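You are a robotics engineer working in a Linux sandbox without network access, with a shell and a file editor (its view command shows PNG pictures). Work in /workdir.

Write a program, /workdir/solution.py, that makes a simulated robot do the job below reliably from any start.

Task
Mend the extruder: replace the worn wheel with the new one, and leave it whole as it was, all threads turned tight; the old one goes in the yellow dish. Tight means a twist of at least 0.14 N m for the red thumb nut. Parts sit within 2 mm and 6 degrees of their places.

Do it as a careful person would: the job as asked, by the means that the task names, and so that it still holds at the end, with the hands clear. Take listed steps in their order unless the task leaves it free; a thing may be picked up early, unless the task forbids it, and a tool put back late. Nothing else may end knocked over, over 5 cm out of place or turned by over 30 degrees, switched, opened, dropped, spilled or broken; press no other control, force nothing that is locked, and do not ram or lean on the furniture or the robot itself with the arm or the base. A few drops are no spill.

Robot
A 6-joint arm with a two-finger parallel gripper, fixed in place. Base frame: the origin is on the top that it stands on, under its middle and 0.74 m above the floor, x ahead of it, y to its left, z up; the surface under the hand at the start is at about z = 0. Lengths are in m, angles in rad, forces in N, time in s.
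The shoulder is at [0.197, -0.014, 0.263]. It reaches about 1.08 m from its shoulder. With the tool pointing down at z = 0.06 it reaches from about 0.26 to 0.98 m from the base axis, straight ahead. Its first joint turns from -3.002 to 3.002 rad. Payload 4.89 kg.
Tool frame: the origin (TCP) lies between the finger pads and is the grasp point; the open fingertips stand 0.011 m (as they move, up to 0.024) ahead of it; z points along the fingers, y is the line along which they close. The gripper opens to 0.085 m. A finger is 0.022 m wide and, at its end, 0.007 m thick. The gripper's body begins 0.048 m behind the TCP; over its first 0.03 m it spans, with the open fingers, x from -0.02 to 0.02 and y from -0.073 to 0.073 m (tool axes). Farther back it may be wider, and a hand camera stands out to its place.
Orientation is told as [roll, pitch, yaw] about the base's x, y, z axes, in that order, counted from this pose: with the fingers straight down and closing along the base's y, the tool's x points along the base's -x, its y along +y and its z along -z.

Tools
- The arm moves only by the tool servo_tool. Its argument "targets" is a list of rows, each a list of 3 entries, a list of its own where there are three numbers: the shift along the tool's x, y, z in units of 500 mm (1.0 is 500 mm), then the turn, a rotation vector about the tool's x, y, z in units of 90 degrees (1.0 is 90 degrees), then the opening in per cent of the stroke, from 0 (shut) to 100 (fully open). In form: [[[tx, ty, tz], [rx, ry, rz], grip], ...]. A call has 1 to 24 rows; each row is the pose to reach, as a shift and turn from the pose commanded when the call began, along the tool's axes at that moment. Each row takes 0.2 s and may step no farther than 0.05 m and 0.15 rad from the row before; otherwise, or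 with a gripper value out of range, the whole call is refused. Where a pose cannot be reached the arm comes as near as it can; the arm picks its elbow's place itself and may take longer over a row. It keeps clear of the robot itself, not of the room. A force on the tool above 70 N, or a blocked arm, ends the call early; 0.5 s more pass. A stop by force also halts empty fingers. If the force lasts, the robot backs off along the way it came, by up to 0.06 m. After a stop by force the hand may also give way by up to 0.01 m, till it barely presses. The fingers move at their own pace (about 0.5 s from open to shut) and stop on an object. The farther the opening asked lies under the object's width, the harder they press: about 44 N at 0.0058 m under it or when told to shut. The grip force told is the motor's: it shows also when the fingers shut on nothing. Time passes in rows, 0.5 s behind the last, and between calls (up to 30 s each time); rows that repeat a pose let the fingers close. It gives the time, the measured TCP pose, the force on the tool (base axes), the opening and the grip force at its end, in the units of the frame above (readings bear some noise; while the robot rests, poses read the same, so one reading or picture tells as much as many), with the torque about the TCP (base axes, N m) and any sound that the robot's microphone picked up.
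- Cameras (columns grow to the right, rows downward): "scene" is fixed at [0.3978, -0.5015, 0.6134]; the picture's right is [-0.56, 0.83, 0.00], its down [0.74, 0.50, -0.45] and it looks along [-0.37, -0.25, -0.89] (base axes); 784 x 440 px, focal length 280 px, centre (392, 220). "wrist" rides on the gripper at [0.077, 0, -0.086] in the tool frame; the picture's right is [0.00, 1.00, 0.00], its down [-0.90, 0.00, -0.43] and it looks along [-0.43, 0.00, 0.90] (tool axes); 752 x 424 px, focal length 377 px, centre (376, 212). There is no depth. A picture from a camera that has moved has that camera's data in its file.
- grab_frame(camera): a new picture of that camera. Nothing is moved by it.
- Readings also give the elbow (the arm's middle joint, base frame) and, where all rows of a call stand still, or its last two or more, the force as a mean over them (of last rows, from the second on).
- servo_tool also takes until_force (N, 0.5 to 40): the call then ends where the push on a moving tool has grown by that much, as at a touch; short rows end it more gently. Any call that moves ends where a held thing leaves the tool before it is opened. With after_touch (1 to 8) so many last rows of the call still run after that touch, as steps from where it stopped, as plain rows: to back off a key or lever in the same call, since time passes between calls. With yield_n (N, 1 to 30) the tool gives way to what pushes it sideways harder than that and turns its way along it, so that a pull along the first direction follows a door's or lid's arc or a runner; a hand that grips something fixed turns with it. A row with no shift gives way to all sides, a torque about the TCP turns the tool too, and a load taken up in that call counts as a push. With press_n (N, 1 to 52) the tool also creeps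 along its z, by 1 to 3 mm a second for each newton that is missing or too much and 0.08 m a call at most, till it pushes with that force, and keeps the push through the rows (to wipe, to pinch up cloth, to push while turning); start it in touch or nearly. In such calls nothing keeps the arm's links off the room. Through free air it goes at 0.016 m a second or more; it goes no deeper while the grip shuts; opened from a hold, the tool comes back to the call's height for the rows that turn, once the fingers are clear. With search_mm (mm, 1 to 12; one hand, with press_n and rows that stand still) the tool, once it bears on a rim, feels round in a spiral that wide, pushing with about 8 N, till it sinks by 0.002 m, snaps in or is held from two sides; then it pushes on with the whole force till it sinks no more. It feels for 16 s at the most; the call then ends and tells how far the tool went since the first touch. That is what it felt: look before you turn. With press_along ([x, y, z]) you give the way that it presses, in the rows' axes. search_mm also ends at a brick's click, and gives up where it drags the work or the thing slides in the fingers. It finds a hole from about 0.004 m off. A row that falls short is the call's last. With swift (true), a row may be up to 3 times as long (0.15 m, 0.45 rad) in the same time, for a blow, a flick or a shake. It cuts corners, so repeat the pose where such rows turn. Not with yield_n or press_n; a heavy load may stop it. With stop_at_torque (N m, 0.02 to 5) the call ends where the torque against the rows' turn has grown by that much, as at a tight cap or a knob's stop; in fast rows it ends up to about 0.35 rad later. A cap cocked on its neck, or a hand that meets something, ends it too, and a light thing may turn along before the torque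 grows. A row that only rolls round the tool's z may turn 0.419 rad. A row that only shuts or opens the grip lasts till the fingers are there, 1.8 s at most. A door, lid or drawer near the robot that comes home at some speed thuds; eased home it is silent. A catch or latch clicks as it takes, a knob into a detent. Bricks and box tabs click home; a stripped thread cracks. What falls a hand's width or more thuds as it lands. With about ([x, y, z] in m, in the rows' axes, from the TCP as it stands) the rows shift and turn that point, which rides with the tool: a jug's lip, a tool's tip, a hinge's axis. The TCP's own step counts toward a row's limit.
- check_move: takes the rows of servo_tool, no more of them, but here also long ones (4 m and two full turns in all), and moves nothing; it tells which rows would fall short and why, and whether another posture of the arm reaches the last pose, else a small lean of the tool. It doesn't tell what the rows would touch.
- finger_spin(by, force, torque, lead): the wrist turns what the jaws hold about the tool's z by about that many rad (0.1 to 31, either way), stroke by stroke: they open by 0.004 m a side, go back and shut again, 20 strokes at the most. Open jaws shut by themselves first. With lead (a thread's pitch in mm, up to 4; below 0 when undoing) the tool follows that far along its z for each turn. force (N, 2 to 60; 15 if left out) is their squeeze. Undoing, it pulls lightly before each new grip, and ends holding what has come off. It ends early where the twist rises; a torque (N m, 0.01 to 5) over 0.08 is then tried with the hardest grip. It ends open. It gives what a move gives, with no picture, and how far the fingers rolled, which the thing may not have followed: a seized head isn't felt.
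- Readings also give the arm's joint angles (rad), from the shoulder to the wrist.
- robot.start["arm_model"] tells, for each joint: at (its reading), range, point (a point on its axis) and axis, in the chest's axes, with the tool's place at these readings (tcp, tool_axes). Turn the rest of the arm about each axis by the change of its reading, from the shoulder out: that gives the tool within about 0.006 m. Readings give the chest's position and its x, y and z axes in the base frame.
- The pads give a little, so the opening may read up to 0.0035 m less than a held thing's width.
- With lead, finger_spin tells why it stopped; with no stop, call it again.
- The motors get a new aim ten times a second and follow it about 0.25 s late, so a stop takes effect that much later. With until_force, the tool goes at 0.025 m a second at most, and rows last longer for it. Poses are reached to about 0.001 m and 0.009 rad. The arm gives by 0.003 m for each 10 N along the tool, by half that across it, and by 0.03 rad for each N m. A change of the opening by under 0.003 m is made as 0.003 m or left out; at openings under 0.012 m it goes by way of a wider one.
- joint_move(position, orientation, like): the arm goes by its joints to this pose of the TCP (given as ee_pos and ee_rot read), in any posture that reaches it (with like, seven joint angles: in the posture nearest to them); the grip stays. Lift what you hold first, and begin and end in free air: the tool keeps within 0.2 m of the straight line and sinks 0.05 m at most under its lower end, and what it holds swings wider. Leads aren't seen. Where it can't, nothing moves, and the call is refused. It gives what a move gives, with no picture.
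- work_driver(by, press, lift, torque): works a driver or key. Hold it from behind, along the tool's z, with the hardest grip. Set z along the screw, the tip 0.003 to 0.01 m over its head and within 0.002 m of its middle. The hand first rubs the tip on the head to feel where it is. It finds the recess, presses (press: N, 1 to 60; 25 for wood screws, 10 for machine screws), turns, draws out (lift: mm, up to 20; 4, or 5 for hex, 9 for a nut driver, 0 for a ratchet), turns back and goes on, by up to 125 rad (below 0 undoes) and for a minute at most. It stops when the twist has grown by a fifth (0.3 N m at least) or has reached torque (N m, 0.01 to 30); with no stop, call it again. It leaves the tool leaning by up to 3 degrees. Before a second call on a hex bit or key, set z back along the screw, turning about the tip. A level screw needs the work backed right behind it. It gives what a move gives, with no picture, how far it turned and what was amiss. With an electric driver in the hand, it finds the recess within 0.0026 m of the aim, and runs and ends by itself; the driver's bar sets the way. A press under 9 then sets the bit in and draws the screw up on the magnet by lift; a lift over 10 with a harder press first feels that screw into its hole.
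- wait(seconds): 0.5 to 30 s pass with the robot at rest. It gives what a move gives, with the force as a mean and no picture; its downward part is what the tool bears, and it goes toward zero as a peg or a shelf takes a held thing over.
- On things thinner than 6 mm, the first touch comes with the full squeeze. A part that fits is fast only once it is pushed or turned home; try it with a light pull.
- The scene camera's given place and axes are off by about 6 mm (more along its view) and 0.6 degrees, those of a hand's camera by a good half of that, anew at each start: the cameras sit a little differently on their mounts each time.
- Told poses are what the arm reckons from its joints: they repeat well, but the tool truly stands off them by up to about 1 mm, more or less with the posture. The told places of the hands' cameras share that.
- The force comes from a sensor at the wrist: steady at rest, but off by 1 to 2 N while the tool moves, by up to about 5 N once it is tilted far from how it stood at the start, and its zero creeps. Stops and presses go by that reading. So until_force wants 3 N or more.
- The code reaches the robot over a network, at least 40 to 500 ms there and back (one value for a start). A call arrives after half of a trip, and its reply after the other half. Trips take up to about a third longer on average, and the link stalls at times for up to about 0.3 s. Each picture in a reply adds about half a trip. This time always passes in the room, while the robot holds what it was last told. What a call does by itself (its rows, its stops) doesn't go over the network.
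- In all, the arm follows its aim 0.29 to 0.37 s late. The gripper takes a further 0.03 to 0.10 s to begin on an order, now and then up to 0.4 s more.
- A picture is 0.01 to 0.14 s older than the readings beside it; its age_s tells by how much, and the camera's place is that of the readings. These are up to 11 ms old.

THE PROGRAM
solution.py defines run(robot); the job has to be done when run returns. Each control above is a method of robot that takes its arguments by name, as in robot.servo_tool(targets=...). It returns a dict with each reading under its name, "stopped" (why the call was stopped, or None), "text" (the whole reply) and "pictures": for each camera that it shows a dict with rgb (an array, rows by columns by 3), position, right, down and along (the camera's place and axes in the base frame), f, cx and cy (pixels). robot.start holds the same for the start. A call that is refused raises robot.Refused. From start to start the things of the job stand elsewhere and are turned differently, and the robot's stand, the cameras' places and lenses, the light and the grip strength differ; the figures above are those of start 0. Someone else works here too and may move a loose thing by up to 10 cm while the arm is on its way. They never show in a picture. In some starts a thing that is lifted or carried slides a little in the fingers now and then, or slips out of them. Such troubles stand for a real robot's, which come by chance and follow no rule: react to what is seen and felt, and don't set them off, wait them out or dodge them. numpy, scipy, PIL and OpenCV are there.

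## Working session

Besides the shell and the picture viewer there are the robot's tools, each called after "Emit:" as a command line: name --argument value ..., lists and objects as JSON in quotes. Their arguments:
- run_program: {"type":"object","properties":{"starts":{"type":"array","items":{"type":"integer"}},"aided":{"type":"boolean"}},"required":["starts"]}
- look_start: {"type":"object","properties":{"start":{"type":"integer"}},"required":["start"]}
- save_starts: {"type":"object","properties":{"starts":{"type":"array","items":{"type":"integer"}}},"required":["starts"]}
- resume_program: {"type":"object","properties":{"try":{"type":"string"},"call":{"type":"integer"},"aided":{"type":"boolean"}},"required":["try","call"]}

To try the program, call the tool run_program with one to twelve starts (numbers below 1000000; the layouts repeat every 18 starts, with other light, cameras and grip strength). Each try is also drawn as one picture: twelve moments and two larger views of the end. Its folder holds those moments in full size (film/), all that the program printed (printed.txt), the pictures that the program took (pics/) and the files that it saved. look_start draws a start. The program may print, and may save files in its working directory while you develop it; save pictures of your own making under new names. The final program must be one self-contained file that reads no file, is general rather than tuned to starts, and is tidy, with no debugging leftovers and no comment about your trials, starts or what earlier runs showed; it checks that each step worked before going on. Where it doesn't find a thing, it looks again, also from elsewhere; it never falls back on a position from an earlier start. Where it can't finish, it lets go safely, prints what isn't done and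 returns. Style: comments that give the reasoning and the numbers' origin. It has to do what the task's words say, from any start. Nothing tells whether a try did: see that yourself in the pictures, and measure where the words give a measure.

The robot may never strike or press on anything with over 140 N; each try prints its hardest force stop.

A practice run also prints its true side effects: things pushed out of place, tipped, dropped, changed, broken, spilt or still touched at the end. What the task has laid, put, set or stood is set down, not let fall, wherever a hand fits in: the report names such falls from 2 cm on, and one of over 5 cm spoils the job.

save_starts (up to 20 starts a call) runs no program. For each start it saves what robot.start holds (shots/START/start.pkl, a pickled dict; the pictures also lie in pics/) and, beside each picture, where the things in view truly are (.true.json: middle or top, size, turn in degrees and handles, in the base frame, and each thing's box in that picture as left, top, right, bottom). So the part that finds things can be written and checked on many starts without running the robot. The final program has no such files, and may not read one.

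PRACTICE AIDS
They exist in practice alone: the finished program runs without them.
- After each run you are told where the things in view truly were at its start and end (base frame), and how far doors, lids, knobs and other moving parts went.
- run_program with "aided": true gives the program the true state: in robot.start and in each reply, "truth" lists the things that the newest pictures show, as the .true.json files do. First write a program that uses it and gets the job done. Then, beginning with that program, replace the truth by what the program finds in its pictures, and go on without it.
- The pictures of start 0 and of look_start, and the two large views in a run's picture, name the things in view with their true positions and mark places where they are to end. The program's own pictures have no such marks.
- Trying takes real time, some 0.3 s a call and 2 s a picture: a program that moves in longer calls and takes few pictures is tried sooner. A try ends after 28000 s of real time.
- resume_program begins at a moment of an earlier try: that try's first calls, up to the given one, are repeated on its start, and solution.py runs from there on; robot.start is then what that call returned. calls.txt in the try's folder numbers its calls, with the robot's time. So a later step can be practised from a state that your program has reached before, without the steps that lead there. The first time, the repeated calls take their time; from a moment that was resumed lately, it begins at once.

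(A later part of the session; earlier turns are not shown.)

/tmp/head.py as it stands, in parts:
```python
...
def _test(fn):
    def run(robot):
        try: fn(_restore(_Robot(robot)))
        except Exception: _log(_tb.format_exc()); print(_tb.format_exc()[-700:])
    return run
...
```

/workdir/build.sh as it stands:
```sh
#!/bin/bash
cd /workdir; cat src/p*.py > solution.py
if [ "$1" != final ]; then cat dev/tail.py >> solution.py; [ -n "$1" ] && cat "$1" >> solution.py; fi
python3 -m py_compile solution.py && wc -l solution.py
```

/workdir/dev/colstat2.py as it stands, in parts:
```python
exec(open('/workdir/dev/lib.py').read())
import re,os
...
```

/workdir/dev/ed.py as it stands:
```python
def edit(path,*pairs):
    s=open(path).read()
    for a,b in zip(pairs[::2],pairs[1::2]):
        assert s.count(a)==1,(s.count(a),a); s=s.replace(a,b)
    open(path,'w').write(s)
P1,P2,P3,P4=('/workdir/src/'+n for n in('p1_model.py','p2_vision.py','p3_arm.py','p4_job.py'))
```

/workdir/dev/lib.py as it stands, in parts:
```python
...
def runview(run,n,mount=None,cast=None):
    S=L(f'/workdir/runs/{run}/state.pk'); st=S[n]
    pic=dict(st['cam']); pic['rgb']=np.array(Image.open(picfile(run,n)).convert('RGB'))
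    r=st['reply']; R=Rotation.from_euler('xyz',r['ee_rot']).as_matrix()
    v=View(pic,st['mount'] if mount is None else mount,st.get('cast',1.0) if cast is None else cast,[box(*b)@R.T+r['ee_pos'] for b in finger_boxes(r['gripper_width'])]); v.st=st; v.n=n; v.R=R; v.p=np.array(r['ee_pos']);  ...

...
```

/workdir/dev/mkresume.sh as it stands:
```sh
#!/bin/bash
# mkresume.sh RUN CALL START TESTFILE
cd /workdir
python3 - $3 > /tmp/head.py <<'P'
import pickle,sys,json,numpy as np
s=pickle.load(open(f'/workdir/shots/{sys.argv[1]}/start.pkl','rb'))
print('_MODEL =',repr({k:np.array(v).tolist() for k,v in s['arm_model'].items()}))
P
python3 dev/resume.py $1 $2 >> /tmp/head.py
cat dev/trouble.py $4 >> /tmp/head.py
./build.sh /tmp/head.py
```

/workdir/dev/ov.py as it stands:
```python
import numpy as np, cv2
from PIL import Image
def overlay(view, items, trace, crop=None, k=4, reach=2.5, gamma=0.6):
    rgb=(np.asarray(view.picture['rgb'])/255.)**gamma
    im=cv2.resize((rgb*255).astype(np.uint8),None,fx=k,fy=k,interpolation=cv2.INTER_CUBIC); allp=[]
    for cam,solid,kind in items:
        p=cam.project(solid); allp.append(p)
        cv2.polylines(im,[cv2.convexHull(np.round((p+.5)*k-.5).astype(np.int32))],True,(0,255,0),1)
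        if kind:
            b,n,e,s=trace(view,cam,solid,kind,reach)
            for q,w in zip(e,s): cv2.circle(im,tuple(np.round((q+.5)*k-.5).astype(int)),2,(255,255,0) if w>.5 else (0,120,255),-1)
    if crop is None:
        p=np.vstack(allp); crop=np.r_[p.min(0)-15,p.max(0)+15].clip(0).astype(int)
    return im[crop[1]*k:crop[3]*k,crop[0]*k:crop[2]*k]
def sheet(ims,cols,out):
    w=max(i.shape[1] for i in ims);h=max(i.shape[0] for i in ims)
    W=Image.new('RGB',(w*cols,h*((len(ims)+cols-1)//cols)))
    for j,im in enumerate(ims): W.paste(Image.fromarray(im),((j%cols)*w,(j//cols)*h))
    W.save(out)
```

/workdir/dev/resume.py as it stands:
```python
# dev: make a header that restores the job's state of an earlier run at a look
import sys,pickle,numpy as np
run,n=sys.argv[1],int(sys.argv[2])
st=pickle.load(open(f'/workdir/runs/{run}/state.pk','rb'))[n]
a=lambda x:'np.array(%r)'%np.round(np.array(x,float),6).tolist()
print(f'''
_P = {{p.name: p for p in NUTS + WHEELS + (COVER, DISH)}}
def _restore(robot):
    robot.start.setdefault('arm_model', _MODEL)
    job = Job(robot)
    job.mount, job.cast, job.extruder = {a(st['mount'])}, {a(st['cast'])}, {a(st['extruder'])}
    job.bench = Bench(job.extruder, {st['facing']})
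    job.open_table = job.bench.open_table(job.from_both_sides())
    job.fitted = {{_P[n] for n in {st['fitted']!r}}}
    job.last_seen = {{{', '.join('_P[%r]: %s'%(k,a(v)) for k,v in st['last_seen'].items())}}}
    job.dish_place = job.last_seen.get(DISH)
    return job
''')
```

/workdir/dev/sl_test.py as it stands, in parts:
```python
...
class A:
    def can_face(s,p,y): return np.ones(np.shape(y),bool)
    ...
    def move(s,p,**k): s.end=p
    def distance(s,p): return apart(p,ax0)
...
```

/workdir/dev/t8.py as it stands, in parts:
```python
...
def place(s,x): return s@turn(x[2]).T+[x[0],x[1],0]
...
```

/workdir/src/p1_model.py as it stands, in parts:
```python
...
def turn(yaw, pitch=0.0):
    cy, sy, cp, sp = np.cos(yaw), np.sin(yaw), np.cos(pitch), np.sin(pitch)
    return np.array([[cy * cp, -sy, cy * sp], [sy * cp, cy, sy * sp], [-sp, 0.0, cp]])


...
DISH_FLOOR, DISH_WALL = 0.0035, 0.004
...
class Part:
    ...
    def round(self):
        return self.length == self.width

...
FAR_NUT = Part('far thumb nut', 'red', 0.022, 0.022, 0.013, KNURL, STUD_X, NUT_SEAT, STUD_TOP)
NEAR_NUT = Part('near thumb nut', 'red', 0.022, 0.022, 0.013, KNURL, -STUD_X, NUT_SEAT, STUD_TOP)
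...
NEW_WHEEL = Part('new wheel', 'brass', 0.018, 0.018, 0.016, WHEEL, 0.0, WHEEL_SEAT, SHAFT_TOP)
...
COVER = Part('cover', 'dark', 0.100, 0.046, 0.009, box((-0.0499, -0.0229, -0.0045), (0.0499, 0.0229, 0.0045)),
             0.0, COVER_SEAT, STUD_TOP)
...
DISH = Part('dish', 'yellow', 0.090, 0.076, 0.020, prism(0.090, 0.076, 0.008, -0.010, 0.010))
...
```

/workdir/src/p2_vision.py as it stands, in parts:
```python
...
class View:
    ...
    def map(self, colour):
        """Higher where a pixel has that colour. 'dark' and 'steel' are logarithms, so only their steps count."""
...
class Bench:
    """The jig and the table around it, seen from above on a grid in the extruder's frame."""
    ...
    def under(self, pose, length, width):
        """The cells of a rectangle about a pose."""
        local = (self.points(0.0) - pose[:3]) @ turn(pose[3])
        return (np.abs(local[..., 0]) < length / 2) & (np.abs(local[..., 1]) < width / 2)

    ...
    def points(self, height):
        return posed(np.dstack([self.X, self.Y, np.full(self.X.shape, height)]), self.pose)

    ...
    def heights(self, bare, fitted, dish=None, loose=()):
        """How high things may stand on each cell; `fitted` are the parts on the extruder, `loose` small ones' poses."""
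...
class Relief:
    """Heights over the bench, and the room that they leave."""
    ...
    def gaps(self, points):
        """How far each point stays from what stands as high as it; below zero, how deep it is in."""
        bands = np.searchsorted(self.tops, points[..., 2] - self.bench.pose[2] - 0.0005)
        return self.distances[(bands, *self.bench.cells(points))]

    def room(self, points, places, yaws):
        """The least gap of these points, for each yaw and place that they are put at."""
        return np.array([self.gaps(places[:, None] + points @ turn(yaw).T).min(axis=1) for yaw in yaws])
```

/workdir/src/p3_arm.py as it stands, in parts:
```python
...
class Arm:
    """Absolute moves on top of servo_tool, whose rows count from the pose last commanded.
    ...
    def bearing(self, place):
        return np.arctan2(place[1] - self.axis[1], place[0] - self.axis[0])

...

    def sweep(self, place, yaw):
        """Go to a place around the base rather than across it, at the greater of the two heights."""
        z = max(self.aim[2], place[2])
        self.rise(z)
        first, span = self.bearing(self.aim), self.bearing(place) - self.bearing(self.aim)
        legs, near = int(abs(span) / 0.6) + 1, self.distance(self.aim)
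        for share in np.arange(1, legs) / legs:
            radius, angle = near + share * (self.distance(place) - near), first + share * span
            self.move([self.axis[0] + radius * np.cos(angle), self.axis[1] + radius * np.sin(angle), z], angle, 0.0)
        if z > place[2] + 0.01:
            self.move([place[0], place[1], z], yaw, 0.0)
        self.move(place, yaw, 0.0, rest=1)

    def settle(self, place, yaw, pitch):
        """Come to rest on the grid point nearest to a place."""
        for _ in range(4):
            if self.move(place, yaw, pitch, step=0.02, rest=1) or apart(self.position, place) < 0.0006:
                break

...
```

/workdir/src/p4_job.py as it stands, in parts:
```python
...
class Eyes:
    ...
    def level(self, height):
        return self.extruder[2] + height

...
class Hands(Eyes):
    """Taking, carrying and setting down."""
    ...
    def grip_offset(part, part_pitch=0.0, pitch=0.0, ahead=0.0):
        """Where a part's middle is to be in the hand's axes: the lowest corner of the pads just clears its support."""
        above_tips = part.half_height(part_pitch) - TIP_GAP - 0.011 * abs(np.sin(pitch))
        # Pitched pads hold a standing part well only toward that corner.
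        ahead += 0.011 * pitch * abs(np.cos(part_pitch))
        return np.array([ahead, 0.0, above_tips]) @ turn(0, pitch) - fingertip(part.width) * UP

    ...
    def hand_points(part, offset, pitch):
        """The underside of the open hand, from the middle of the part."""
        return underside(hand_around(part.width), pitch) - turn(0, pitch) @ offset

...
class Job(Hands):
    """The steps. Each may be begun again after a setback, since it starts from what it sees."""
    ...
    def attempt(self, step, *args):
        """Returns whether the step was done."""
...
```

```bash
cd /workdir && python3 - <<'E'
import pickle,os,numpy as np
for n in sorted(map(int,os.listdir('shots')),key=lambda n:(n%18,n)):
    s=pickle.load(open(f'shots/{n}/start.pkl','rb'))
    print(n%18,n,np.round(s['ee_pos'],3),np.round(s['ee_rot'],2),np.round(s['joint angles'],2) if 'joint angles' in s else [k for k in s],np.round(s['pictures']['scene']['position'],2))
E
```

```text
0 0 [ 0.143 -0.528  0.367] [0. 0. 0.] [-1.67  0.08  0.    1.69  1.77  1.57 -1.67] [ 0.4  -0.5   0.61]
0 18 [ 0.396 -0.228  0.305] [-0.  0.  0.] [-0.93 -0.21  0.    2.12  1.92  1.57 -0.94] [ 0.22 -0.5   0.61]
1 1 [ 0.589 -0.253  0.358] [0. 0. 0.] [-0.68  0.21  0.    1.57  1.78  1.57 -0.68] [0.4  0.5  0.61]
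1 19 [0.535 0.105 0.281] [ 0.  0. -0.] [-0.06  0.03  0.    1.98  2.    1.57 -0.06] [0.22 0.5  0.77]
1 55 [0.504 0.053 0.306] [ 0. -0.  0.] [-0.19 -0.1   0.    2.03  1.93  1.57 -0.19] [0.22 0.5  0.77]
2 2 [0.349 0.509 0.346] [0. 0. 0.] [0.82 0.21 0.   1.6  1.81 1.57 0.82] [0.06 0.5  0.62]
2 20 [0.46  0.166 0.292] [0. 0. 0.] [ 0.08 -0.12  0.    2.08  1.96  1.57  0.08] [0.22 0.5  0.61]
3 3 [ 0.495 -0.142  0.331] [0. 0. 0.] [-0.61 -0.09  0.    1.96  1.86  1.57 -0.61] [0.22 0.5  0.61]
3 21 [0.39  0.31  0.297] [0. 0. 0.] [ 0.45 -0.07  0.    2.03  1.96  1.57  0.45] [0.22 0.65 0.61]
3 57 [ 0.487 -0.021  0.363] [0. 0. 0.] [-0.37 -0.19  0.    1.95  1.76  1.57 -0.37] [0.05 0.65 0.78]
4 4 [ 0.547 -0.281  0.294] [0. 0. 0.] [-0.76  0.19  0.    1.75  1.95  1.57 -0.76] [ 0.22 -0.5   0.61]
4 22 [ 0.09  -0.485  0.322] [0. 0. 0.] [-1.79 -0.01  0.    1.9   1.89  1.57 -1.79] [ 0.4  -0.5   0.61]
5 5 [0.615 0.05  0.353] [0. 0. 0.] [-0.15  0.14  0.    1.66  1.8   1.57 -0.15] [ 0.4  -0.5   0.61]
5 23 [0.622 0.077 0.293] [0. 0. 0.] [-0.1   0.21  0.    1.74  1.95  1.57 -0.1 ] [ 0.4  -0.5   0.61]
6 6 [ 0.346 -0.297  0.364] [0. 0. 0.] [-1.13 -0.23  0.    1.98  1.75  1.57 -1.14] [ 0.05 -0.65  0.61]
6 24 [-0.188 -0.753  0.364] [0. 0. 0.] [-2.06  0.75  0.    0.74  1.49  1.57 -2.06] [ 0.22 -0.5   0.77]
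6 240 [-0.199 -0.75   0.246] [-0.  0.  0.] [-2.07  0.78  0.    1.    1.77  1.57 -2.07] [ 0.4  -0.5   0.61]
6 258 [ 0.194 -0.475  0.295] [0. 0. 0.] [-1.57  0.03  0.    1.93  1.96  1.57 -1.57] [ 0.22 -0.65  0.61]
6 276 [ 0.146 -0.61   0.367] [0. 0. 0.] [-1.65  0.27  0.    1.46  1.73  1.57 -1.65] [ 0.22 -0.65  0.61]
6 294 [-0.023 -0.608  0.36 ] [0. 0. 0.] [-1.93  0.27  0.    1.48  1.75  1.57 -1.93] [ 0.4  -0.5   0.61]
6 312 [ 0.4   -0.444  0.352] [0. 0. 0.] [-1.16  0.14  0.    1.66  1.8   1.57 -1.16] [ 0.22 -0.65  0.61]
6 330 [ 0.319 -0.347  0.331] [-0.  0.  0.] [-1.24 -0.15  0.    2.01  1.86  1.57 -1.25] [ 0.05 -0.5   0.77]
6 348 [ 0.309 -0.472  0.348] [0. 0. 0.] [-1.34  0.09  0.    1.73  1.82  1.57 -1.34] [ 0.05 -0.65  0.61]
6 366 [ 0.211 -0.524  0.346] [0. 0. 0.] [-1.54  0.12  0.    1.7   1.82  1.57 -1.54] [ 0.05 -0.65  0.61]
6 384 [-0.004 -0.632  0.273] [ 0. -0.  0.] [-1.88  0.38  0.    1.57  1.94  1.57 -1.89] [ 0.4  -0.65  0.77]
6 402 [ 0.221 -0.576  0.35 ] [0. 0. 0.] [-1.52  0.24  0.    1.55  1.79  1.57 -1.52] [ 0.4  -0.65  0.61]
6 420 [ 0.44  -0.287  0.333] [ 0.  0. -0.] [-0.93 -0.04  0.    1.91  1.86  1.57 -0.93] [ 0.05 -0.65  0.61]
6 438 [ 0.472 -0.316  0.271] [0. 0. 0.] [-0.92  0.12  0.    1.91  2.03  1.57 -0.92] [ 0.22 -0.65  0.61]
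6 456 [ 0.474 -0.18   0.32 ] [0. 0. 0.] [-0.71 -0.1   0.    1.99  1.89  1.57 -0.71] [ 0.05 -0.5   0.61]
6 474 [ 0.067 -0.563  0.28 ] [ 0. -0.  0.] [-1.8   0.21  0.    1.78  1.98  1.57 -1.8 ] [ 0.4  -0.5   0.77]
6 492 [ 0.454 -0.143  0.313] [-0.  0.  0.] [-0.67 -0.18  0.    2.08  1.9   1.57 -0.67] [ 0.05 -0.65  0.62]
6 510 [ 0.159 -0.628  0.368] [-0. -0.  0.] [-1.63  0.32  0.    1.4   1.72  1.57 -1.63] [ 0.4  -0.5   0.61]
6 528 [ 0.174 -0.398  0.366] [0. 0. 0.] [-1.62 -0.22  0.    1.97  1.75  1.57 -1.62] [ 0.4  -0.5   0.77]
6 546 [ 0.106 -0.632  0.27 ] [0. 0. 0.] [-1.71  0.37  0.    1.58  1.95  1.57 -1.71] [ 0.4  -0.65  0.61]
6 564 [ 0.174 -0.525  0.328] [0. 0. 0.] [-1.61  0.11  0.    1.76  1.87  1.57 -1.61] [ 0.4  -0.65  0.61]
6 582 [ 0.368 -0.309  0.372] [ 0.  0. -0.] [-1.1  -0.17  0.    1.91  1.74  1.57 -1.1 ] [ 0.05 -0.5   0.77]
7 7 [ 0.427 -0.482  0.275] [0. 0. 0.] [-1.14  0.31  0.    1.66  1.96  1.57 -1.14] [ 0.05 -0.65  0.77]
7 25 [ 0.005 -0.623  0.358] [0. 0. 0.] [-1.87  0.3   0.    1.45  1.75  1.57 -1.88] [ 0.4  -0.5   0.77]
8 8 [ 0.496 -0.156  0.267] [-0.  0.  0.] [-0.64 -0.01  0.    2.06  2.05  1.57 -0.64] [0.05 0.5  0.61]
8 26 [0.371 0.35  0.3  ] [0. 0. 0.] [ 0.55 -0.04  0.    1.99  1.95  1.57  0.55] [0.4  0.65 0.77]
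9 9 [ 0.499 -0.048  0.284] [-0.  0.  0.] [-0.42 -0.09  0.    2.08  2.    1.57 -0.42] [0.05 0.5  0.77]
9 27 [0.562 0.299 0.308] [ 0. -0.  0.] [0.3  0.23 0.   1.67 1.9  1.57 0.3 ] [0.05 0.5  0.77]
10 10 [0.604 0.277 0.353] [0. 0. 0.] [0.25 0.26 0.   1.51 1.77 1.57 0.25] [0.22 0.5  0.61]
10 28 [0.604 0.277 0.354] [0. 0. 0.] [0.25 0.26 0.   1.51 1.77 1.57 0.25] [0.4  0.5  0.61]
10 64 [0.604 0.276 0.353] [ 0. -0.  0.] [0.25 0.26 0.   1.51 1.77 1.57 0.25] [ 0.22 -0.5   0.78]
11 11 [0.371 0.331 0.305] [ 0.  0. -0.] [ 0.52 -0.08  0.    2.01  1.93  1.57  0.52] [0.4  0.5  0.61]
11 29 [0.452 0.042 0.336] [0. 0. 0.] [-0.24 -0.26  0.    2.08  1.82  1.57 -0.24] [0.22 0.65 0.62]
13 13 [ 0.455 -0.054  0.271] [0. 0. 0.] [-0.48 -0.19  0.    2.2   2.01  1.57 -0.48] [0.22 0.65 0.62]
13 31 [0.27  0.367 0.37 ] [ 0. -0.  0.] [ 0.73 -0.2   0.    1.95  1.75  1.57  0.73] [0.4  0.65 0.61]
14 14 [0.291 0.354 0.327] [ 0. -0.  0.] [ 0.67 -0.18  0.    2.04  1.86  1.57  0.67] [0.4  0.5  0.61]
14 32 [ 0.618 -0.09   0.302] [-0.  0.  0.] [-0.4   0.2   0.    1.73  1.92  1.57 -0.4 ] [0.22 0.65 0.77]
14 50 [0.189 0.397 0.299] [ 0. -0.  0.] [ 0.93 -0.17  0.    2.1   1.94  1.57  0.93] [0.4  0.5  0.61]
14 68 [ 0.51  -0.092  0.278] [0. 0. 0.] [-0.5  -0.03  0.    2.05  2.01  1.57 -0.5 ] [0.22 0.65 0.62]
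15 15 [0.486 0.342 0.32 ] [0. 0. 0.] [0.43 0.13 0.   1.75 1.89 1.57 0.43] [0.05 0.65 0.61]
15 33 [ 0.595 -0.194  0.29 ] [-0.  0.  0.] [-0.58  0.21  0.    1.74  1.95  1.57 -0.59] [0.4  0.65 0.61]
16 16 [0.513 0.303 0.353] [ 0. -0.  0.] [0.34 0.11 0.   1.7  1.81 1.57 0.34] [0.05 0.5  0.62]
16 34 [0.458 0.013 0.274] [0. 0. 0.] [-0.31 -0.19  0.    2.19  2.    1.57 -0.31] [0.05 0.5  0.61]
17 17 [0.38  0.522 0.271] [0. 0. 0.] [0.8  0.32 0.   1.65 1.97 1.57 0.8 ] [0.05 0.5  0.62]
17 35 [0.598 0.297 0.353] [0. 0. 0.] [0.28 0.28 0.   1.49 1.77 1.57 0.28] [0.22 0.5  0.77]
```

View /workdir/runs/055_start240/film.png

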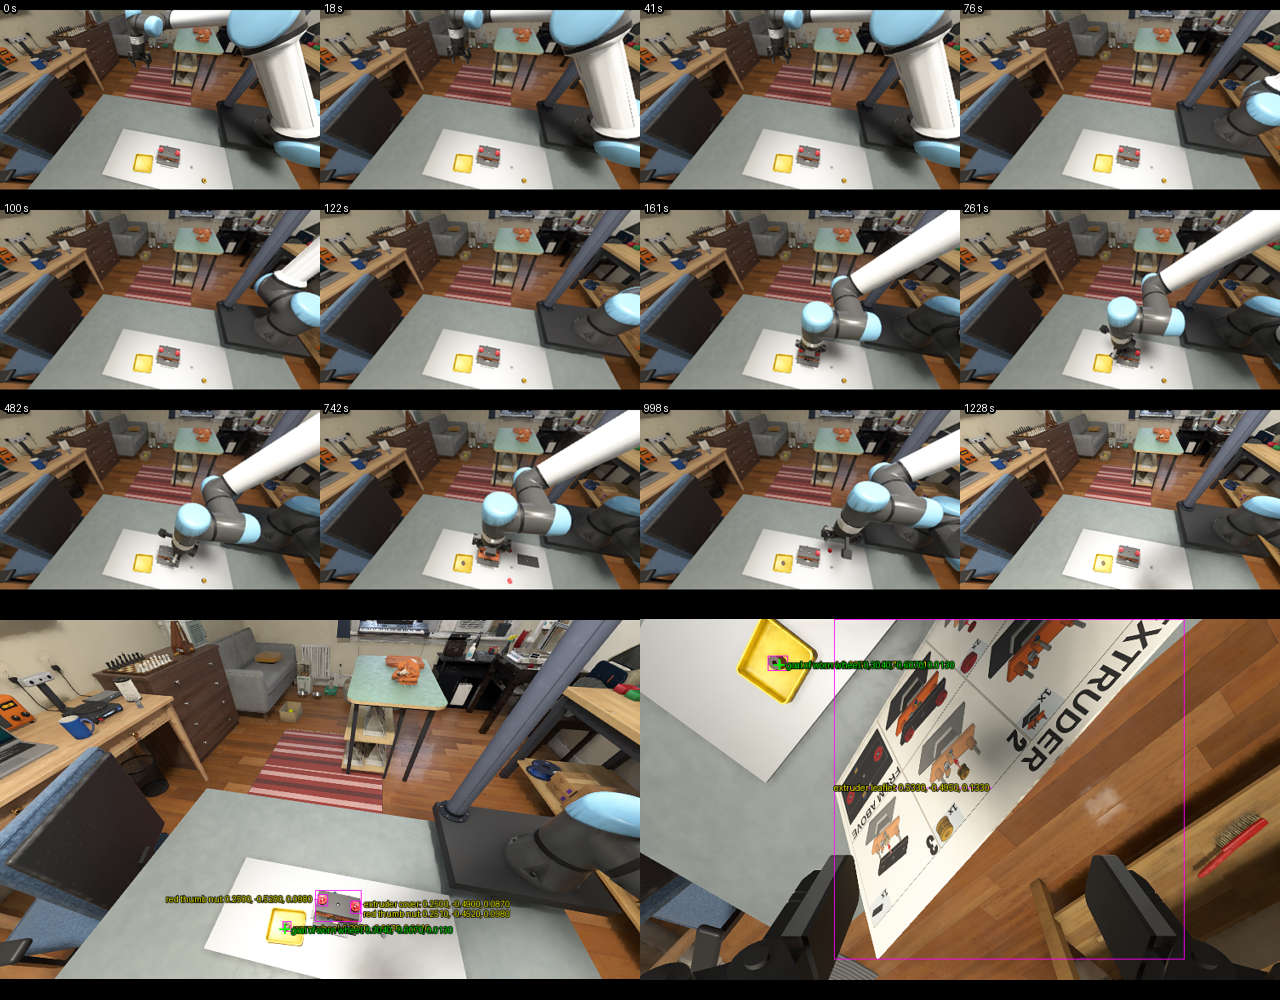

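```bash
cd /workdir && python3 - <<'E'
import sys; sys.path.insert(0,'dev')
from ed import *
s=open(P3).read()
a=s.index("    def sweep(self"); b=s.index("    def settle(self")
edit(P3,s[a:b],'''    def sweep(self, place, yaw, tries=6):
        """Go to a place around the base rather than across it, at the greater of the two heights."""
        z = max(self.aim[2], place[2])
        first, span = self.bearing(self.aim), self.bearing(place) - self.bearing(self.aim)
        legs, near = int(abs(span) / 0.6) + 1, self.distance(self.aim)
        stops = [(np.r_[self.aim[:2], z], self.yaw)] * int(z > self.aim[2] + 0.002)
        for share in np.arange(1, legs) / legs:
            radius, angle = near + share * (self.distance(place) - near), first + share * span
            stops.append((np.r_[(self.axis + radius * turn(angle)[:, 0])[:2], z], angle))
        stops += [(np.r_[place[:2], z], yaw)] * int(z > place[2] + 0.01) + [(place, yaw)]
        for stop, heading in stops:
            self.move(stop, heading, 0.0, rest=1)
            if tries and "meet the robot's body" in self.reply['text']:
                # Far to the side the upper arm lies along the mast on the robot's base; a swing forward frees it.
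                angle = -0.1 * np.sign(self.bearing(self.aim))
                self.move(self.axis + turn(angle) @ (self.aim - self.axis), self.yaw + angle)
                return self.sweep(place, yaw, tries - 1)

''')
E
./build.sh
```

```text
1658 solution.py
```

Emit:
run_program --starts '[240,24,235]' --aided true

```text
start 240: the program ran to its end; ended at 1114 s after 265 calls; force stops 0; side effects: none; picture: runs/058_start240/film.png
truly, at the start (base frame, m): new wheel middle [0.318, -0.317, 0.017], turned 94.0 degrees; extruder cover middle [0.25, -0.49, 0.087], turned -90.0 degrees; red thumb nut middle [0.25, -0.452, 0.098], turned -90.0 degrees; red thumb nut middle [0.25, -0.528, 0.098], turned -90.0 degrees; feed scrap top [0.304, -0.607, 0.013], turned 96.0 degrees
truly, at the end (base frame, m): extruder cover middle [0.251, -0.49, 0.087], turned -91.0 degrees; red thumb nut middle [0.251, -0.452, 0.098], turned -120.0 degrees; red thumb nut middle [0.249, -0.528, 0.098], turned -99.0 degrees; worn wheel middle [0.304, -0.607, 0.021], turned -78.0 degrees; feed scrap top [0.304, -0.607, 0.013], turned 96.0 degrees; extruder leaflet middle [0.533, -0.495, 0.133], turned -81.0 degrees
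Done: the new wheel is in, the cover is on, both nuts are tight and the worn wheel is in the dish.

start 24: the program ran to its end; ended at 1243 s after 287 calls; force stops 0; side effects: none; picture: runs/058_start24/film.png
truly, at the start (base frame, m): new wheel middle [0.318, -0.317, 0.017], turned 94.0 degrees; extruder cover middle [0.25, -0.49, 0.087], turned -90.0 degrees; red thumb nut middle [0.25, -0.452, 0.098], turned -90.0 degrees; red thumb nut middle [0.25, -0.528, 0.098], turned -90.0 degrees; feed scrap top [0.304, -0.607, 0.013], turned 96.0 degrees
truly, at the end (base frame, m): extruder cover middle [0.249, -0.491, 0.087], turned -90.0 degrees; red thumb nut middle [0.25, -0.452, 0.098], turned -49.0 degrees; red thumb nut middle [0.249, -0.528, 0.098], turned -120.0 degrees; worn wheel middle [0.304, -0.607, 0.021], turned -91.0 degrees; feed scrap top [0.304, -0.607, 0.013], turned 96.0 degrees; extruder leaflet middle [0.533, -0.495, 0.133], turned -81.0 degrees
Setback: a part slipped out of the fingers.
Setback: the fingers missed the near thumb nut.
Done: the new wheel is in, the cover is on, both nuts are tight and the worn wheel is in the dish.

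start 235: the program ran to its end; ended at 1216 s after 264 calls; force stops 0; side effects: none; picture: runs/058_start235/film.png
truly, at the start (base frame, m): new wheel middle [0.322, 0.127, 0.017], turned 165.0 degrees; extruder cover middle [0.453, 0.17, 0.087], turned 45.0 degrees; red thumb nut middle [0.426, 0.143, 0.098], turned 45.0 degrees; red thumb nut middle [0.479, 0.197, 0.098], turned 45.0 degrees; feed scrap top [0.541, 0.294, 0.013], turned 45.0 degrees; extruder middle [0.453, 0.17, 0.056], turned 45.0 degrees; repair jig plate middle [0.442, 0.18, 0.01], turned 45.0 degrees
truly, at the end (base frame, m): extruder cover middle [0.453, 0.17, 0.087], turned 45.0 degrees; red thumb nut middle [0.426, 0.144, 0.098], turned 42.0 degrees; red thumb nut middle [0.479, 0.197, 0.098], turned -73.0 degrees; worn wheel middle [0.542, 0.294, 0.021], turned 45.0 degrees; feed scrap top [0.541, 0.294, 0.013], turned 45.0 degrees; extruder leaflet middle [0.202, 0.334, 0.133], turned 41.0 degrees
Done: the new wheel is in, the cover is on, both nuts are tight and the worn wheel is in the dish.
```

```bash
cd /workdir && sed -n 1,14p runs/058_start240/log.txt | cut -c1-250; sed -n 208,285p runs/055_start235/calls.txt | awk '{printf "%s:%s:%s ",$1,$2,substr($4,1,5)}'; echo; grep -n -A8 "^> put_on far" runs/058_start235/log.txt | cut -c1-120
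```

```text
> survey
 > find_extruder
  #1 servo  t 1.1000 (-0.1991, -0.7503, 0.2765) (-0.0020, 0.0020, 0.0020) F (0.1000, -0.1000, 0.0000) T (0.0000, 0.0200, -0.0300) w 0.0851 out of reach, approached as far as the arm can: row 2 (row 2: the arm would meet the robot's body; short by 0.0
  #2 look w wheel [0.318, -0.317, 0.017] y94.0 t0; r cover [0.25, -0.49, 0.087] y-90.0 t0; umb nut [0.25, -0.452, 0.098] y-90.0 t0; umb nut [0.25, -0.528, 0.098] y-90.0 t0
  #3 look w wheel [0.318, -0.317, 0.017] y94.0 t0; r cover [0.25, -0.49, 0.087] y-90.0 t0; umb nut [0.25, -0.452, 0.098] y-90.0 t0; umb nut [0.25, -0.528, 0.098] y-90.0 t0
  #4 servo  t 2.4000 (-0.1992, -0.7503, 0.2764) (-0.0020, 0.0020, 0.0020) F (0.1000, 0.2000, -0.2000) T (-0.0300, 0.0200, -0.0400) w 0.0851 out of reach, approached as far as the arm can: row 1 (row 1: the arm would meet the robot's body; short by 0.
  #5 servo  t 3.6000 (-0.1226, -0.7725, 0.2761) (0.0010, 0.0040, 0.0990) F (-0.4000, 0.2000, 0.2000) T (-0.0400, -0.0300, -0.0100) w 0.0851  
  #6 servo  t 5.3000 (-0.1229, -0.7729, 0.4198) (0.0020, 0.0020, 0.0980) F (0.3000, -0.3000, -0.7000) T (0.0400, 0.0500, -0.0200) w 0.0851  
  #7 servo  t 8.8000 (0.1120, -0.7198, 0.4206) (0.0020, 0.0040, -1.4980) F (0.0000, 0.2000, 0.2000) T (-0.0400, 0.0200, -0.0100) w 0.0851  
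  #8 servo  t 10.8000 (0.3003, -0.6038, 0.4214) (0.0000, 0.0020, -1.1890) F (-0.5000, 0.0000, 0.5000) T (-0.0200, -0.0600, -0.0200) w 0.0851  
  LEAFLET (0.5330, -0.4950, 0.1330)
  #9 look w wheel [0.318, -0.317, 0.017] y94.0 t0; r cover [0.25, -0.49, 0.087] y-90.0 t0; umb nut [0.25, -0.452, 0.098] y-90.0 t0; umb nut [0.25, -0.528, 0.098] y-90.0 t0; ow dish [0.304, -0.607, 0.02] y96.0 t0
    fit dark [0.4751 -0.6244 0.0095 -1.4082 0.0000] m 0.4752
    fit dark [0.5006 -0.5007 0.0095 -1.6410 0.0000] m 0.2725
208:935.5:finge 209:936.9:servo 210:938.8:servo 211:939.2:grab_ 212:943.4:servo 213:943.8:grab_ 214:945.7:servo 215:946.1:grab_ 216:950.3:servo 217:950.7:grab_ 218:953.2:servo 219:953.5:grab_ 220:957.8:servo 221:958.2:grab_ 222:959.6:check 223:963.6:servo 224:965.1:servo 225:966.6:servo 226:969.4:servo 227:971.0:servo 228:971.4:grab_ 229:974.6:servo 230:976.8:servo 231:977.2:grab_ 232:981.4:servo 233:981.8:grab_ 234:987.5:servo 235:992.1:servo 236:992.5:grab_ 237:998.1:servo 238:1002.8:servo 239:1003.1:grab_ 240:1004.8:check 241:1010.2:servo 242:1012.4:servo 243:1012.7:grab_ 244:1018.2:servo 245:1020.4:servo 246:1020.8:grab_ 247:1021.8:check 248:1024.5:servo 249:1026.1:servo 250:1027.5:servo 251:1030.1:servo 252:1032.1:servo 253:1034.3:servo 254:1034.7:grab_ 255:1038.8:servo 256:1039.2:grab_ 257:1043.5:servo 258:1043.9:grab_ 259:1048.1:servo 260:1048.5:grab_ 261:1053.1:servo 262:1053.4:grab_ 263:1059.0:servo 264:1061.1:servo 265:1061.5:grab_ 266:1064.3:servo 267:1064.7:grab_ 268:1070.3:servo 269:1074.8:servo 270:1075.3:grab_ 271:1076.8:check 272:1080.7:servo 273:1081.1:grab_ 274:1086.7:servo 275:1088.8:servo 276:1089.2:grab_ 277:1090.1:check 278:1093.1:servo 279:1094.7:servo 280:1096.0:servo 281:1098.3:servo 282:1100.3:servo 283:1102.7:servo 284:1103.1:grab_ 285:1107.3:servo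 
480:> put_on far thumb nut
481- > inspect
482-  #212 servo  t 940.0000 (0.4531, 0.1692, 0.1518) (0.0000, -0.0020, 0.7890) F (0.0000, 0.1000, -0.3000) T (-0.0200, 
483-  #213 look w wheel [0.452, 0.17, 0.073] y-160.0 t0; r cover [0.453, 0.17, 0.088] y45.0 t0; umb nut [0.425, 0.143, 0
484-  #214 servo  t 944.5000 (0.4535, 0.1694, 0.1518) (0.0040, 0.0020, 2.3620) F (0.0000, -0.1000, -0.6000) T (0.0100, -
485-  #215 look w wheel [0.452, 0.17, 0.073] y-160.0 t0; r cover [0.453, 0.17, 0.088] y45.0 t0; umb nut [0.425, 0.143, 0
486-    fit dark [0.4534 0.1698 0.0100 0.7875 0.0000] m 0.8720
487-    fit orange [0.4529 0.1702 0.0100 0.7885 0.0000] m 0.2757
488- < inspect (V213, V215)
```

```bash
cd /workdir && cat > /tmp/test_n.py <<'E'
def _t(job):
    job.last_seen[FAR_NUT] = np.r_[0.52, 0.22, job.level(0), 0, 0]
    _bg = Job.best_grip
    job.attempt(job.put_on, FAR_NUT) if _ALL else None
_ALL = True
Job.thread_on = lambda self, *a: (_ for _ in ()).throw(SystemError('picked up'))
run = _test(_t)
E
dev/mkresume.sh 058_start235 213 19 /tmp/test_n.py
```

```text
1703 solution.py
```

Emit:
resume_program --try "055_start235" --call 246 --aided true

```text
start 235: the program ran to its end; ended at 1473 s after 201 calls; force stops 0; side effects: feed scrap is still touched; picture: runs/059_start235/film.png
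truly, at the start (base frame, m): new wheel middle [0.322, 0.127, 0.017], turned 165.0 degrees; extruder cover middle [0.453, 0.17, 0.087], turned 45.0 degrees; red thumb nut middle [0.426, 0.143, 0.098], turned 45.0 degrees; red thumb nut middle [0.479, 0.197, 0.098], turned 45.0 degrees; feed scrap top [0.541, 0.294, 0.013], turned 45.0 degrees; extruder middle [0.453, 0.17, 0.056], turned 45.0 degrees; repair jig plate middle [0.442, 0.18, 0.01], turned 45.0 degrees
truly, at the end (base frame, m): new wheel middle [0.453, 0.171, 0.073], turned -159.0 degrees; extruder cover middle [0.453, 0.171, 0.088], turned 46.0 degrees; red thumb nut middle [0.426, 0.143, 0.098], turned 47.0 degrees; red thumb nut middle [0.548, 0.232, 0.016], turned 160.0 degrees; worn wheel middle [0.541, 0.295, 0.021], turned 45.0 degrees; feed scrap top [0.541, 0.294, 0.013], turned 45.0 degrees; yellow dish middle [0.541, 0.294, 0.02], turned 45.0 degrees; extruder middle [0.453, 0.17, 0.056], turned 46.0 degrees; repair jig plate middle [0.442, 0.18, 0.01], turned 45.0 degrees; extruder leaflet middle [0.202, 0.334, 0.133], turned 41.0 degrees
Setback: something is in the way of the fingers at the far thumb nut.
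Setback: something is in the way of the fingers at the far thumb nut.
Setback: something is in the way of the fingers at the far thumb nut.
Setback: something is in the way of the fingers at the far thumb nut.
Setback: something is in the way of the fingers at the far thumb nut.
Setback: something is in the way of the fingers at the far thumb nut.
Setback: something is in the way of the fingers at the far thumb nut.
Setback: something is in the way of the fingers at the far thumb nut.
```

```bash
cd /workdir && R=$(ls -d runs/*_start235 | tail -1); echo $R; grep -n "best_grip\|grasp_at\|< find\|STOP\|<!\|> take \|put_down" $R/log.txt | cut -c1-260 | head -70; grep " look " $R/log.txt | sed -n '5p' | cut -c1-400
```

```text
runs/059_start235
36:  < find ([0.5490 0.2312 0.0178 0.7884 -3.1416], (V12, V14))
37:  > best_grip far thumb nut [0.5490 0.2312 0.0165 0.7884 -3.1416] (V12, V14) 0.0000
39:  < best_grip (1.5871, 0.0000, -0.0060)
45:  > best_grip far thumb nut [0.5490 0.2312 0.0165 0.7884 -3.1416] (V12, V14, V17, V20)
47:  < best_grip (2.3725, -0.4500, -0.0020)
50:  > take far thumb nut [0.5490 0.2312 0.0165 0.7884 -3.1416] 2.3725 -0.4500
52:    > grasp_at far thumb nut [0.5529 0.2274 0.0389] 2.3725 -0.4500 0.0340 0.0130
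57:     #26 servo {'until_force': 5} t 1078.5000 (0.5537, 0.2275, 0.0481) (-0.0030, -0.4490, 2.3780) F (0.0000, -0.9000, 0.0000) T (0.0600, -0.0300, -0.0500) w 0.0340  STOP touch
58:    <! grasp_at Setback('something is in the way of the fingers at the far thumb nut')
59:   <! grasp Setback('something is in the way of the fingers at the far thumb nut')
60:  <! take Setback('something is in the way of the fingers at the far thumb nut')
61: <! pick_up Setback('something is in the way of the fingers at the far thumb nut')
62:<! put_on Setback('something is in the way of the fingers at the far thumb nut')
93:  < find ([0.5491 0.2317 0.0181 0.7884 -3.1416], (V33, V36))
94:  > best_grip far thumb nut [0.5491 0.2317 0.0165 0.7884 -3.1416] (V33, V36) 0.0000
96:  < best_grip (1.5856, 0.0000, -0.0060)
102:  > best_grip far thumb nut [0.5491 0.2317 0.0165 0.7884 -3.1416] (V33, V36, V39, V42)
104:  < best_grip (2.3710, -0.4500, -0.0040)
107:  > take far thumb nut [0.5491 0.2317 0.0165 0.7884 -3.1416] 2.3710 -0.4500
109:    > grasp_at far thumb nut [0.5530 0.2278 0.0389] 2.3710 -0.4500 0.0340 0.0130
113:     #47 servo {'until_force': 5} t 1126.0000 (0.5537, 0.2278, 0.0485) (0.0020, -0.4500, 2.3680) F (0.3000, -0.2000, -0.3000) T (0.0200, 0.0600, -0.0200) w 0.0343  STOP touch
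114:    <! grasp_at Setback('something is in the way of the fingers at the far thumb nut')
115:   <! grasp Setback('something is in the way of the fingers at the far thumb nut')
116:  <! take Setback('something is in the way of the fingers at the far thumb nut')
117: <! pick_up Setback('something is in the way of the fingers at the far thumb nut')
118:<! put_on Setback('something is in the way of the fingers at the far thumb nut')
148:  < find ([0.5491 0.2318 0.0177 0.7884 -3.1416], (V54, V56))
149:  > best_grip far thumb nut [0.5491 0.2318 0.0165 0.7884 -3.1416] (V54, V56) 0.0000
151:  < best_grip (1.5870, 0.0000, -0.0060)
157:  > best_grip far thumb nut [0.5491 0.2318 0.0165 0.7884 -3.1416] (V54, V56, V59, V62)
159:  < best_grip (2.3724, -0.4500, -0.0040)
162:  > take far thumb nut [0.5491 0.2318 0.0165 0.7884 -3.1416] 2.3724 -0.4500
164:    > grasp_at far thumb nut [0.5530 0.2279 0.0389] 2.3724 -0.4500 0.0340 0.0130
170:     #69 servo {'until_force': 5} t 1170.7000 (0.5534, 0.2278, 0.0485) (0.0040, -0.4490, 2.3700) F (0.1000, -1.1000, 0.5000) T (0.1000, -0.0500, -0.0500) w 0.0340  STOP touch
171:    <! grasp_at Setback('something is in the way of the fingers at the far thumb nut')
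172:   <! grasp Setback('something is in the way of the fingers at the far thumb nut')
173:  <! take Setback('something is in the way of the fingers at the far thumb nut')
174: <! pick_up Setback('something is in the way of the fingers at the far thumb nut')
175:<! put_on Setback('something is in the way of the fingers at the far thumb nut')
223:  < find ([0.5490 0.2318 0.0174 0.7884 -3.1416], (V85, V88))
224:  > best_grip far thumb nut [0.5490 0.2318 0.0165 0.7884 -3.1416] (V85, V88) 0.0000
226:  < best_grip (1.5873, 0.0000, -0.0072)
232:  > best_grip far thumb nut [0.5490 0.2318 0.0165 0.7884 -3.1416] (V85, V88, V91, V94)
234:  < best_grip (2.3727, -0.4500, -0.0040)
237:  > take far thumb nut [0.5490 0.2318 0.0165 0.7884 -3.1416] 2.3727 -0.4500
239:    > grasp_at far thumb nut [0.5530 0.2280 0.0389] 2.3727 -0.4500 0.0340 0.0130
243:     #99 servo {'until_force': 5} t 1239.3000 (0.5534, 0.2275, 0.0484) (-0.0030, -0.4500, 2.3720) F (-0.3000, -0.6000, 0.4000) T (0.0200, -0.0700, -0.0600) w 0.0337  STOP touch
244:    <! grasp_at Setback('something is in the way of the fingers at the far thumb nut')
245:   <! grasp Setback('something is in the way of the fingers at the far thumb nut')
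246:  <! take Setback('something is in the way of the fingers at the far thumb nut')
247: <! pick_up Setback('something is in the way of the fingers at the far thumb nut')
248:<! put_on Setback('something is in the way of the fingers at the far thumb nut')
296:  < find ([0.5490 0.2319 0.0177 0.7884 -3.1416], (V115, V118))
297:  > best_grip far thumb nut [0.5490 0.2319 0.0165 0.7884 -3.1416] (V115, V118) 0.0000
299:  < best_grip (1.5865, 0.0000, -0.0072)
305:  > best_grip far thumb nut [0.5490 0.2319 0.0165 0.7884 -3.1416] (V115, V118, V121, V124)
307:  < best_grip (2.6337, -0.4500, -0.0040)
310:  > take far thumb nut [0.5490 0.2319 0.0165 0.7884 -3.1416] 2.6337 -0.4500
312:    > grasp_at far thumb nut [0.5538 0.2292 0.0389] 2.6337 -0.4500 0.0340 0.0130
316:     #129 servo {'until_force': 5} t 1308.3000 (0.5550, 0.2290, 0.0508) (0.0020, -0.4490, 2.6320) F (-0.1000, -1.1000, 0.5000) T (0.0500, -0.0700, -0.0900) w 0.0343  STOP touch
317:    <! grasp_at Setback('something is in the way of the fingers at the far thumb nut')
318:   <! grasp Setback('something is in the way of the fingers at the far thumb nut')
319:  <! take Setback('something is in the way of the fingers at the far thumb nut')
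320: <! pick_up Setback('something is in the way of the fingers at the far thumb nut')
321:<! put_on Setback('something is in the way of the fingers at the far thumb nut')
370:  < find ([0.5492 0.2318 0.0183 0.7884 -3.1416], (V145, V148))
371:  > best_grip far thumb nut [0.5492 0.2318 0.0165 0.7884 -3.1416] (V145, V148) 0.0000
373:  < best_grip (1.5868, 0.0000, -0.0063)
379:  > best_grip far thumb nut [0.5492 0.2318 0.0165 0.7884 -3.1416] (V145, V148, V151, V154)
381:  < best_grip (2.3722, -0.4500, -0.0040)
   #12 look w wheel [0.453, 0.171, 0.073] y-159.0 t0; r cover [0.453, 0.171, 0.088] y46.0 t0; umb nut [0.426, 0.143, 0.098] y47.0 t0; umb nut [0.548, 0.232, 0.016] y160.0 t180; n wheel [0.541, 0.294, 0.021] y45.0 t0; ow dish [0.541, 0.294, 0.02] y45.0 t0
```

```bash
cd /workdir && ./build.sh >/dev/null; cat dev/lib.py; cat > dev/hem.py <<'E'
exec(open('/workdir/dev/lib.py').read())
run=sys.argv[1]; S=pickle.load(open(f'/workdir/runs/{run}/state.pk','rb')); st=S[int(sys.argv[2])]
ex=st['extruder']; b=Bench(ex,st['facing']); dish=st['last_seen']['dish']
ax0=np.array([0.0602,0,0])
arm=Arm.__new__(Arm); arm.axis=ax0; arm.offset=0.137
ims=[]
for part,fitted in ((FAR_NUT,{COVER,NEAR_NUT,NEW_WHEEL}),):
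    h=b.heights(np.ones(b.X.shape,bool),fitted,dish); r=Relief(b,h)
    sub=(slice(150,340),slice(110,250))
    P=b.points(part.height/2)[sub].reshape(-1,3).copy()
    indish=b.under(dish,DISH.length-0.03,DISH.width-0.03)[sub].ravel(); P[indish,2]+=DISH_FLOOR
    can=(r.gaps(P)>=0.0119)
    for name,pitches,offs in (('now',(0,.2,.4,-.27,-.45),(0,)),('offsets',(0,.2,.4,-.27,-.45),(0,-.005,.005)),('level offsets',(0,),(0,-.005,.005,-.008,.008)),('upright now',(0,.2,.4),(0,))):
        best=np.full(len(P),-1.)
        yaws=ex[3]+np.arange(-11,12)*np.pi/12
        for p in pitches:
            for a in offs:
                todo=can&(best<0.004)
                g=r.room(Hands.hand_points(part,Hands.grip_offset(part,0,p,a),p),P[todo],yaws)
                g[~arm.can_face(P[todo].T,yaws[:,None])]=-1
                best[todo]=np.maximum(best[todo],g.max(axis=0))
        im=np.dstack([np.clip(255-h[sub]/0.09*200-(h[sub]>0)*40,0,255)]*3).astype(np.uint8).reshape(-1,3)
        im[can&(best<0.003)]=(255,220,0); im[can&(best<0)]=(255,0,0)
        print(name,'blocked cm2',(can&(best<0)).sum()*0.04,'tight',(can&(best<0.003)).sum()*0.04)
        im=cv2.resize(im.reshape(190,140,3),None,fx=2.5,fy=2.5,interpolation=cv2.INTER_NEAREST); cv2.putText(im,name,(5,15),0,0.5,(0,0,255)); ims.append(im)
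sheet(ims,4,'/workdir/dev/t68.png')
E
time python3 dev/hem.py 059_start235 14
```

```text
import sys,pickle,glob,time,json
src=''.join(open(f).read() for f in sorted(glob.glob('/workdir/src/p*.py')))
exec(compile(src,'sol','exec'))
sys.path.insert(0,'/workdir/dev')
from ov import *
np.set_printoptions(suppress=True,linewidth=200)
L=lambda f: pickle.load(open(f,'rb'))
def oldview(f,mount,w=None):
    d=L(f); w=d.get('width',.085) if w is None else w; R=Rotation.from_euler('xyz',d['ee_rot']).as_matrix()
    v=View(d,mount,1.0,[box(*b)@R.T+d['ee_pos'] for b in finger_boxes(w)]); v.d=d; return v
def runview(run,n,mount=None,cast=None):
    S=L(f'/workdir/runs/{run}/state.pk'); st=S[n]
    pic=dict(st['cam']); pic['rgb']=np.array(Image.open(picfile(run,n)).convert('RGB'))
    r=st['reply']; R=Rotation.from_euler('xyz',r['ee_rot']).as_matrix()
    v=View(pic,st['mount'] if mount is None else mount,st.get('cast',1.0) if cast is None else cast,[box(*b)@R.T+r['ee_pos'] for b in finger_boxes(r['gripper_width'])]); v.st=st; v.n=n; v.R=R; v.p=np.array(r['ee_pos']); return v

def picfile(run,n):
    S=L(f'/workdir/runs/{run}/state.pk'); fs=sorted(glob.glob(f'/workdir/runs/{run}/pics/*_wrist.png'),key=lambda f:int(f.split('/')[-1].split('_')[0]))
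    return fs[-len(S):][sorted(S).index(n)]

def crop(run,n,p,r=40,k=4,solids=()):
    v=runview(run,n); c=v.camera.project(np.array(p[:3])).astype(int); im=Image.fromarray(v.picture['rgb'])
    im=np.array(im.crop((c[0]-r,c[1]-r,c[0]+r,c[1]+r)).resize((2*r*k,2*r*k),Image.BICUBIC))
    for s in solids:
        q=(v.camera.project(s)-c+r+0.5)*k-0.5
        cv2.polylines(im,[cv2.convexHull(np.round(q).astype(np.int32))],True,(0,255,0),1)
    return im
now blocked cm2 12.92 tight 24.04
offsets blocked cm2 10.52 tight 18.64
level offsets blocked cm2 14.16 tight 32.0
upright now blocked cm2 13.0 tight 24.080000000000002
real	1m14.444s
user	0m58.412s
sys	0m14.794s
```

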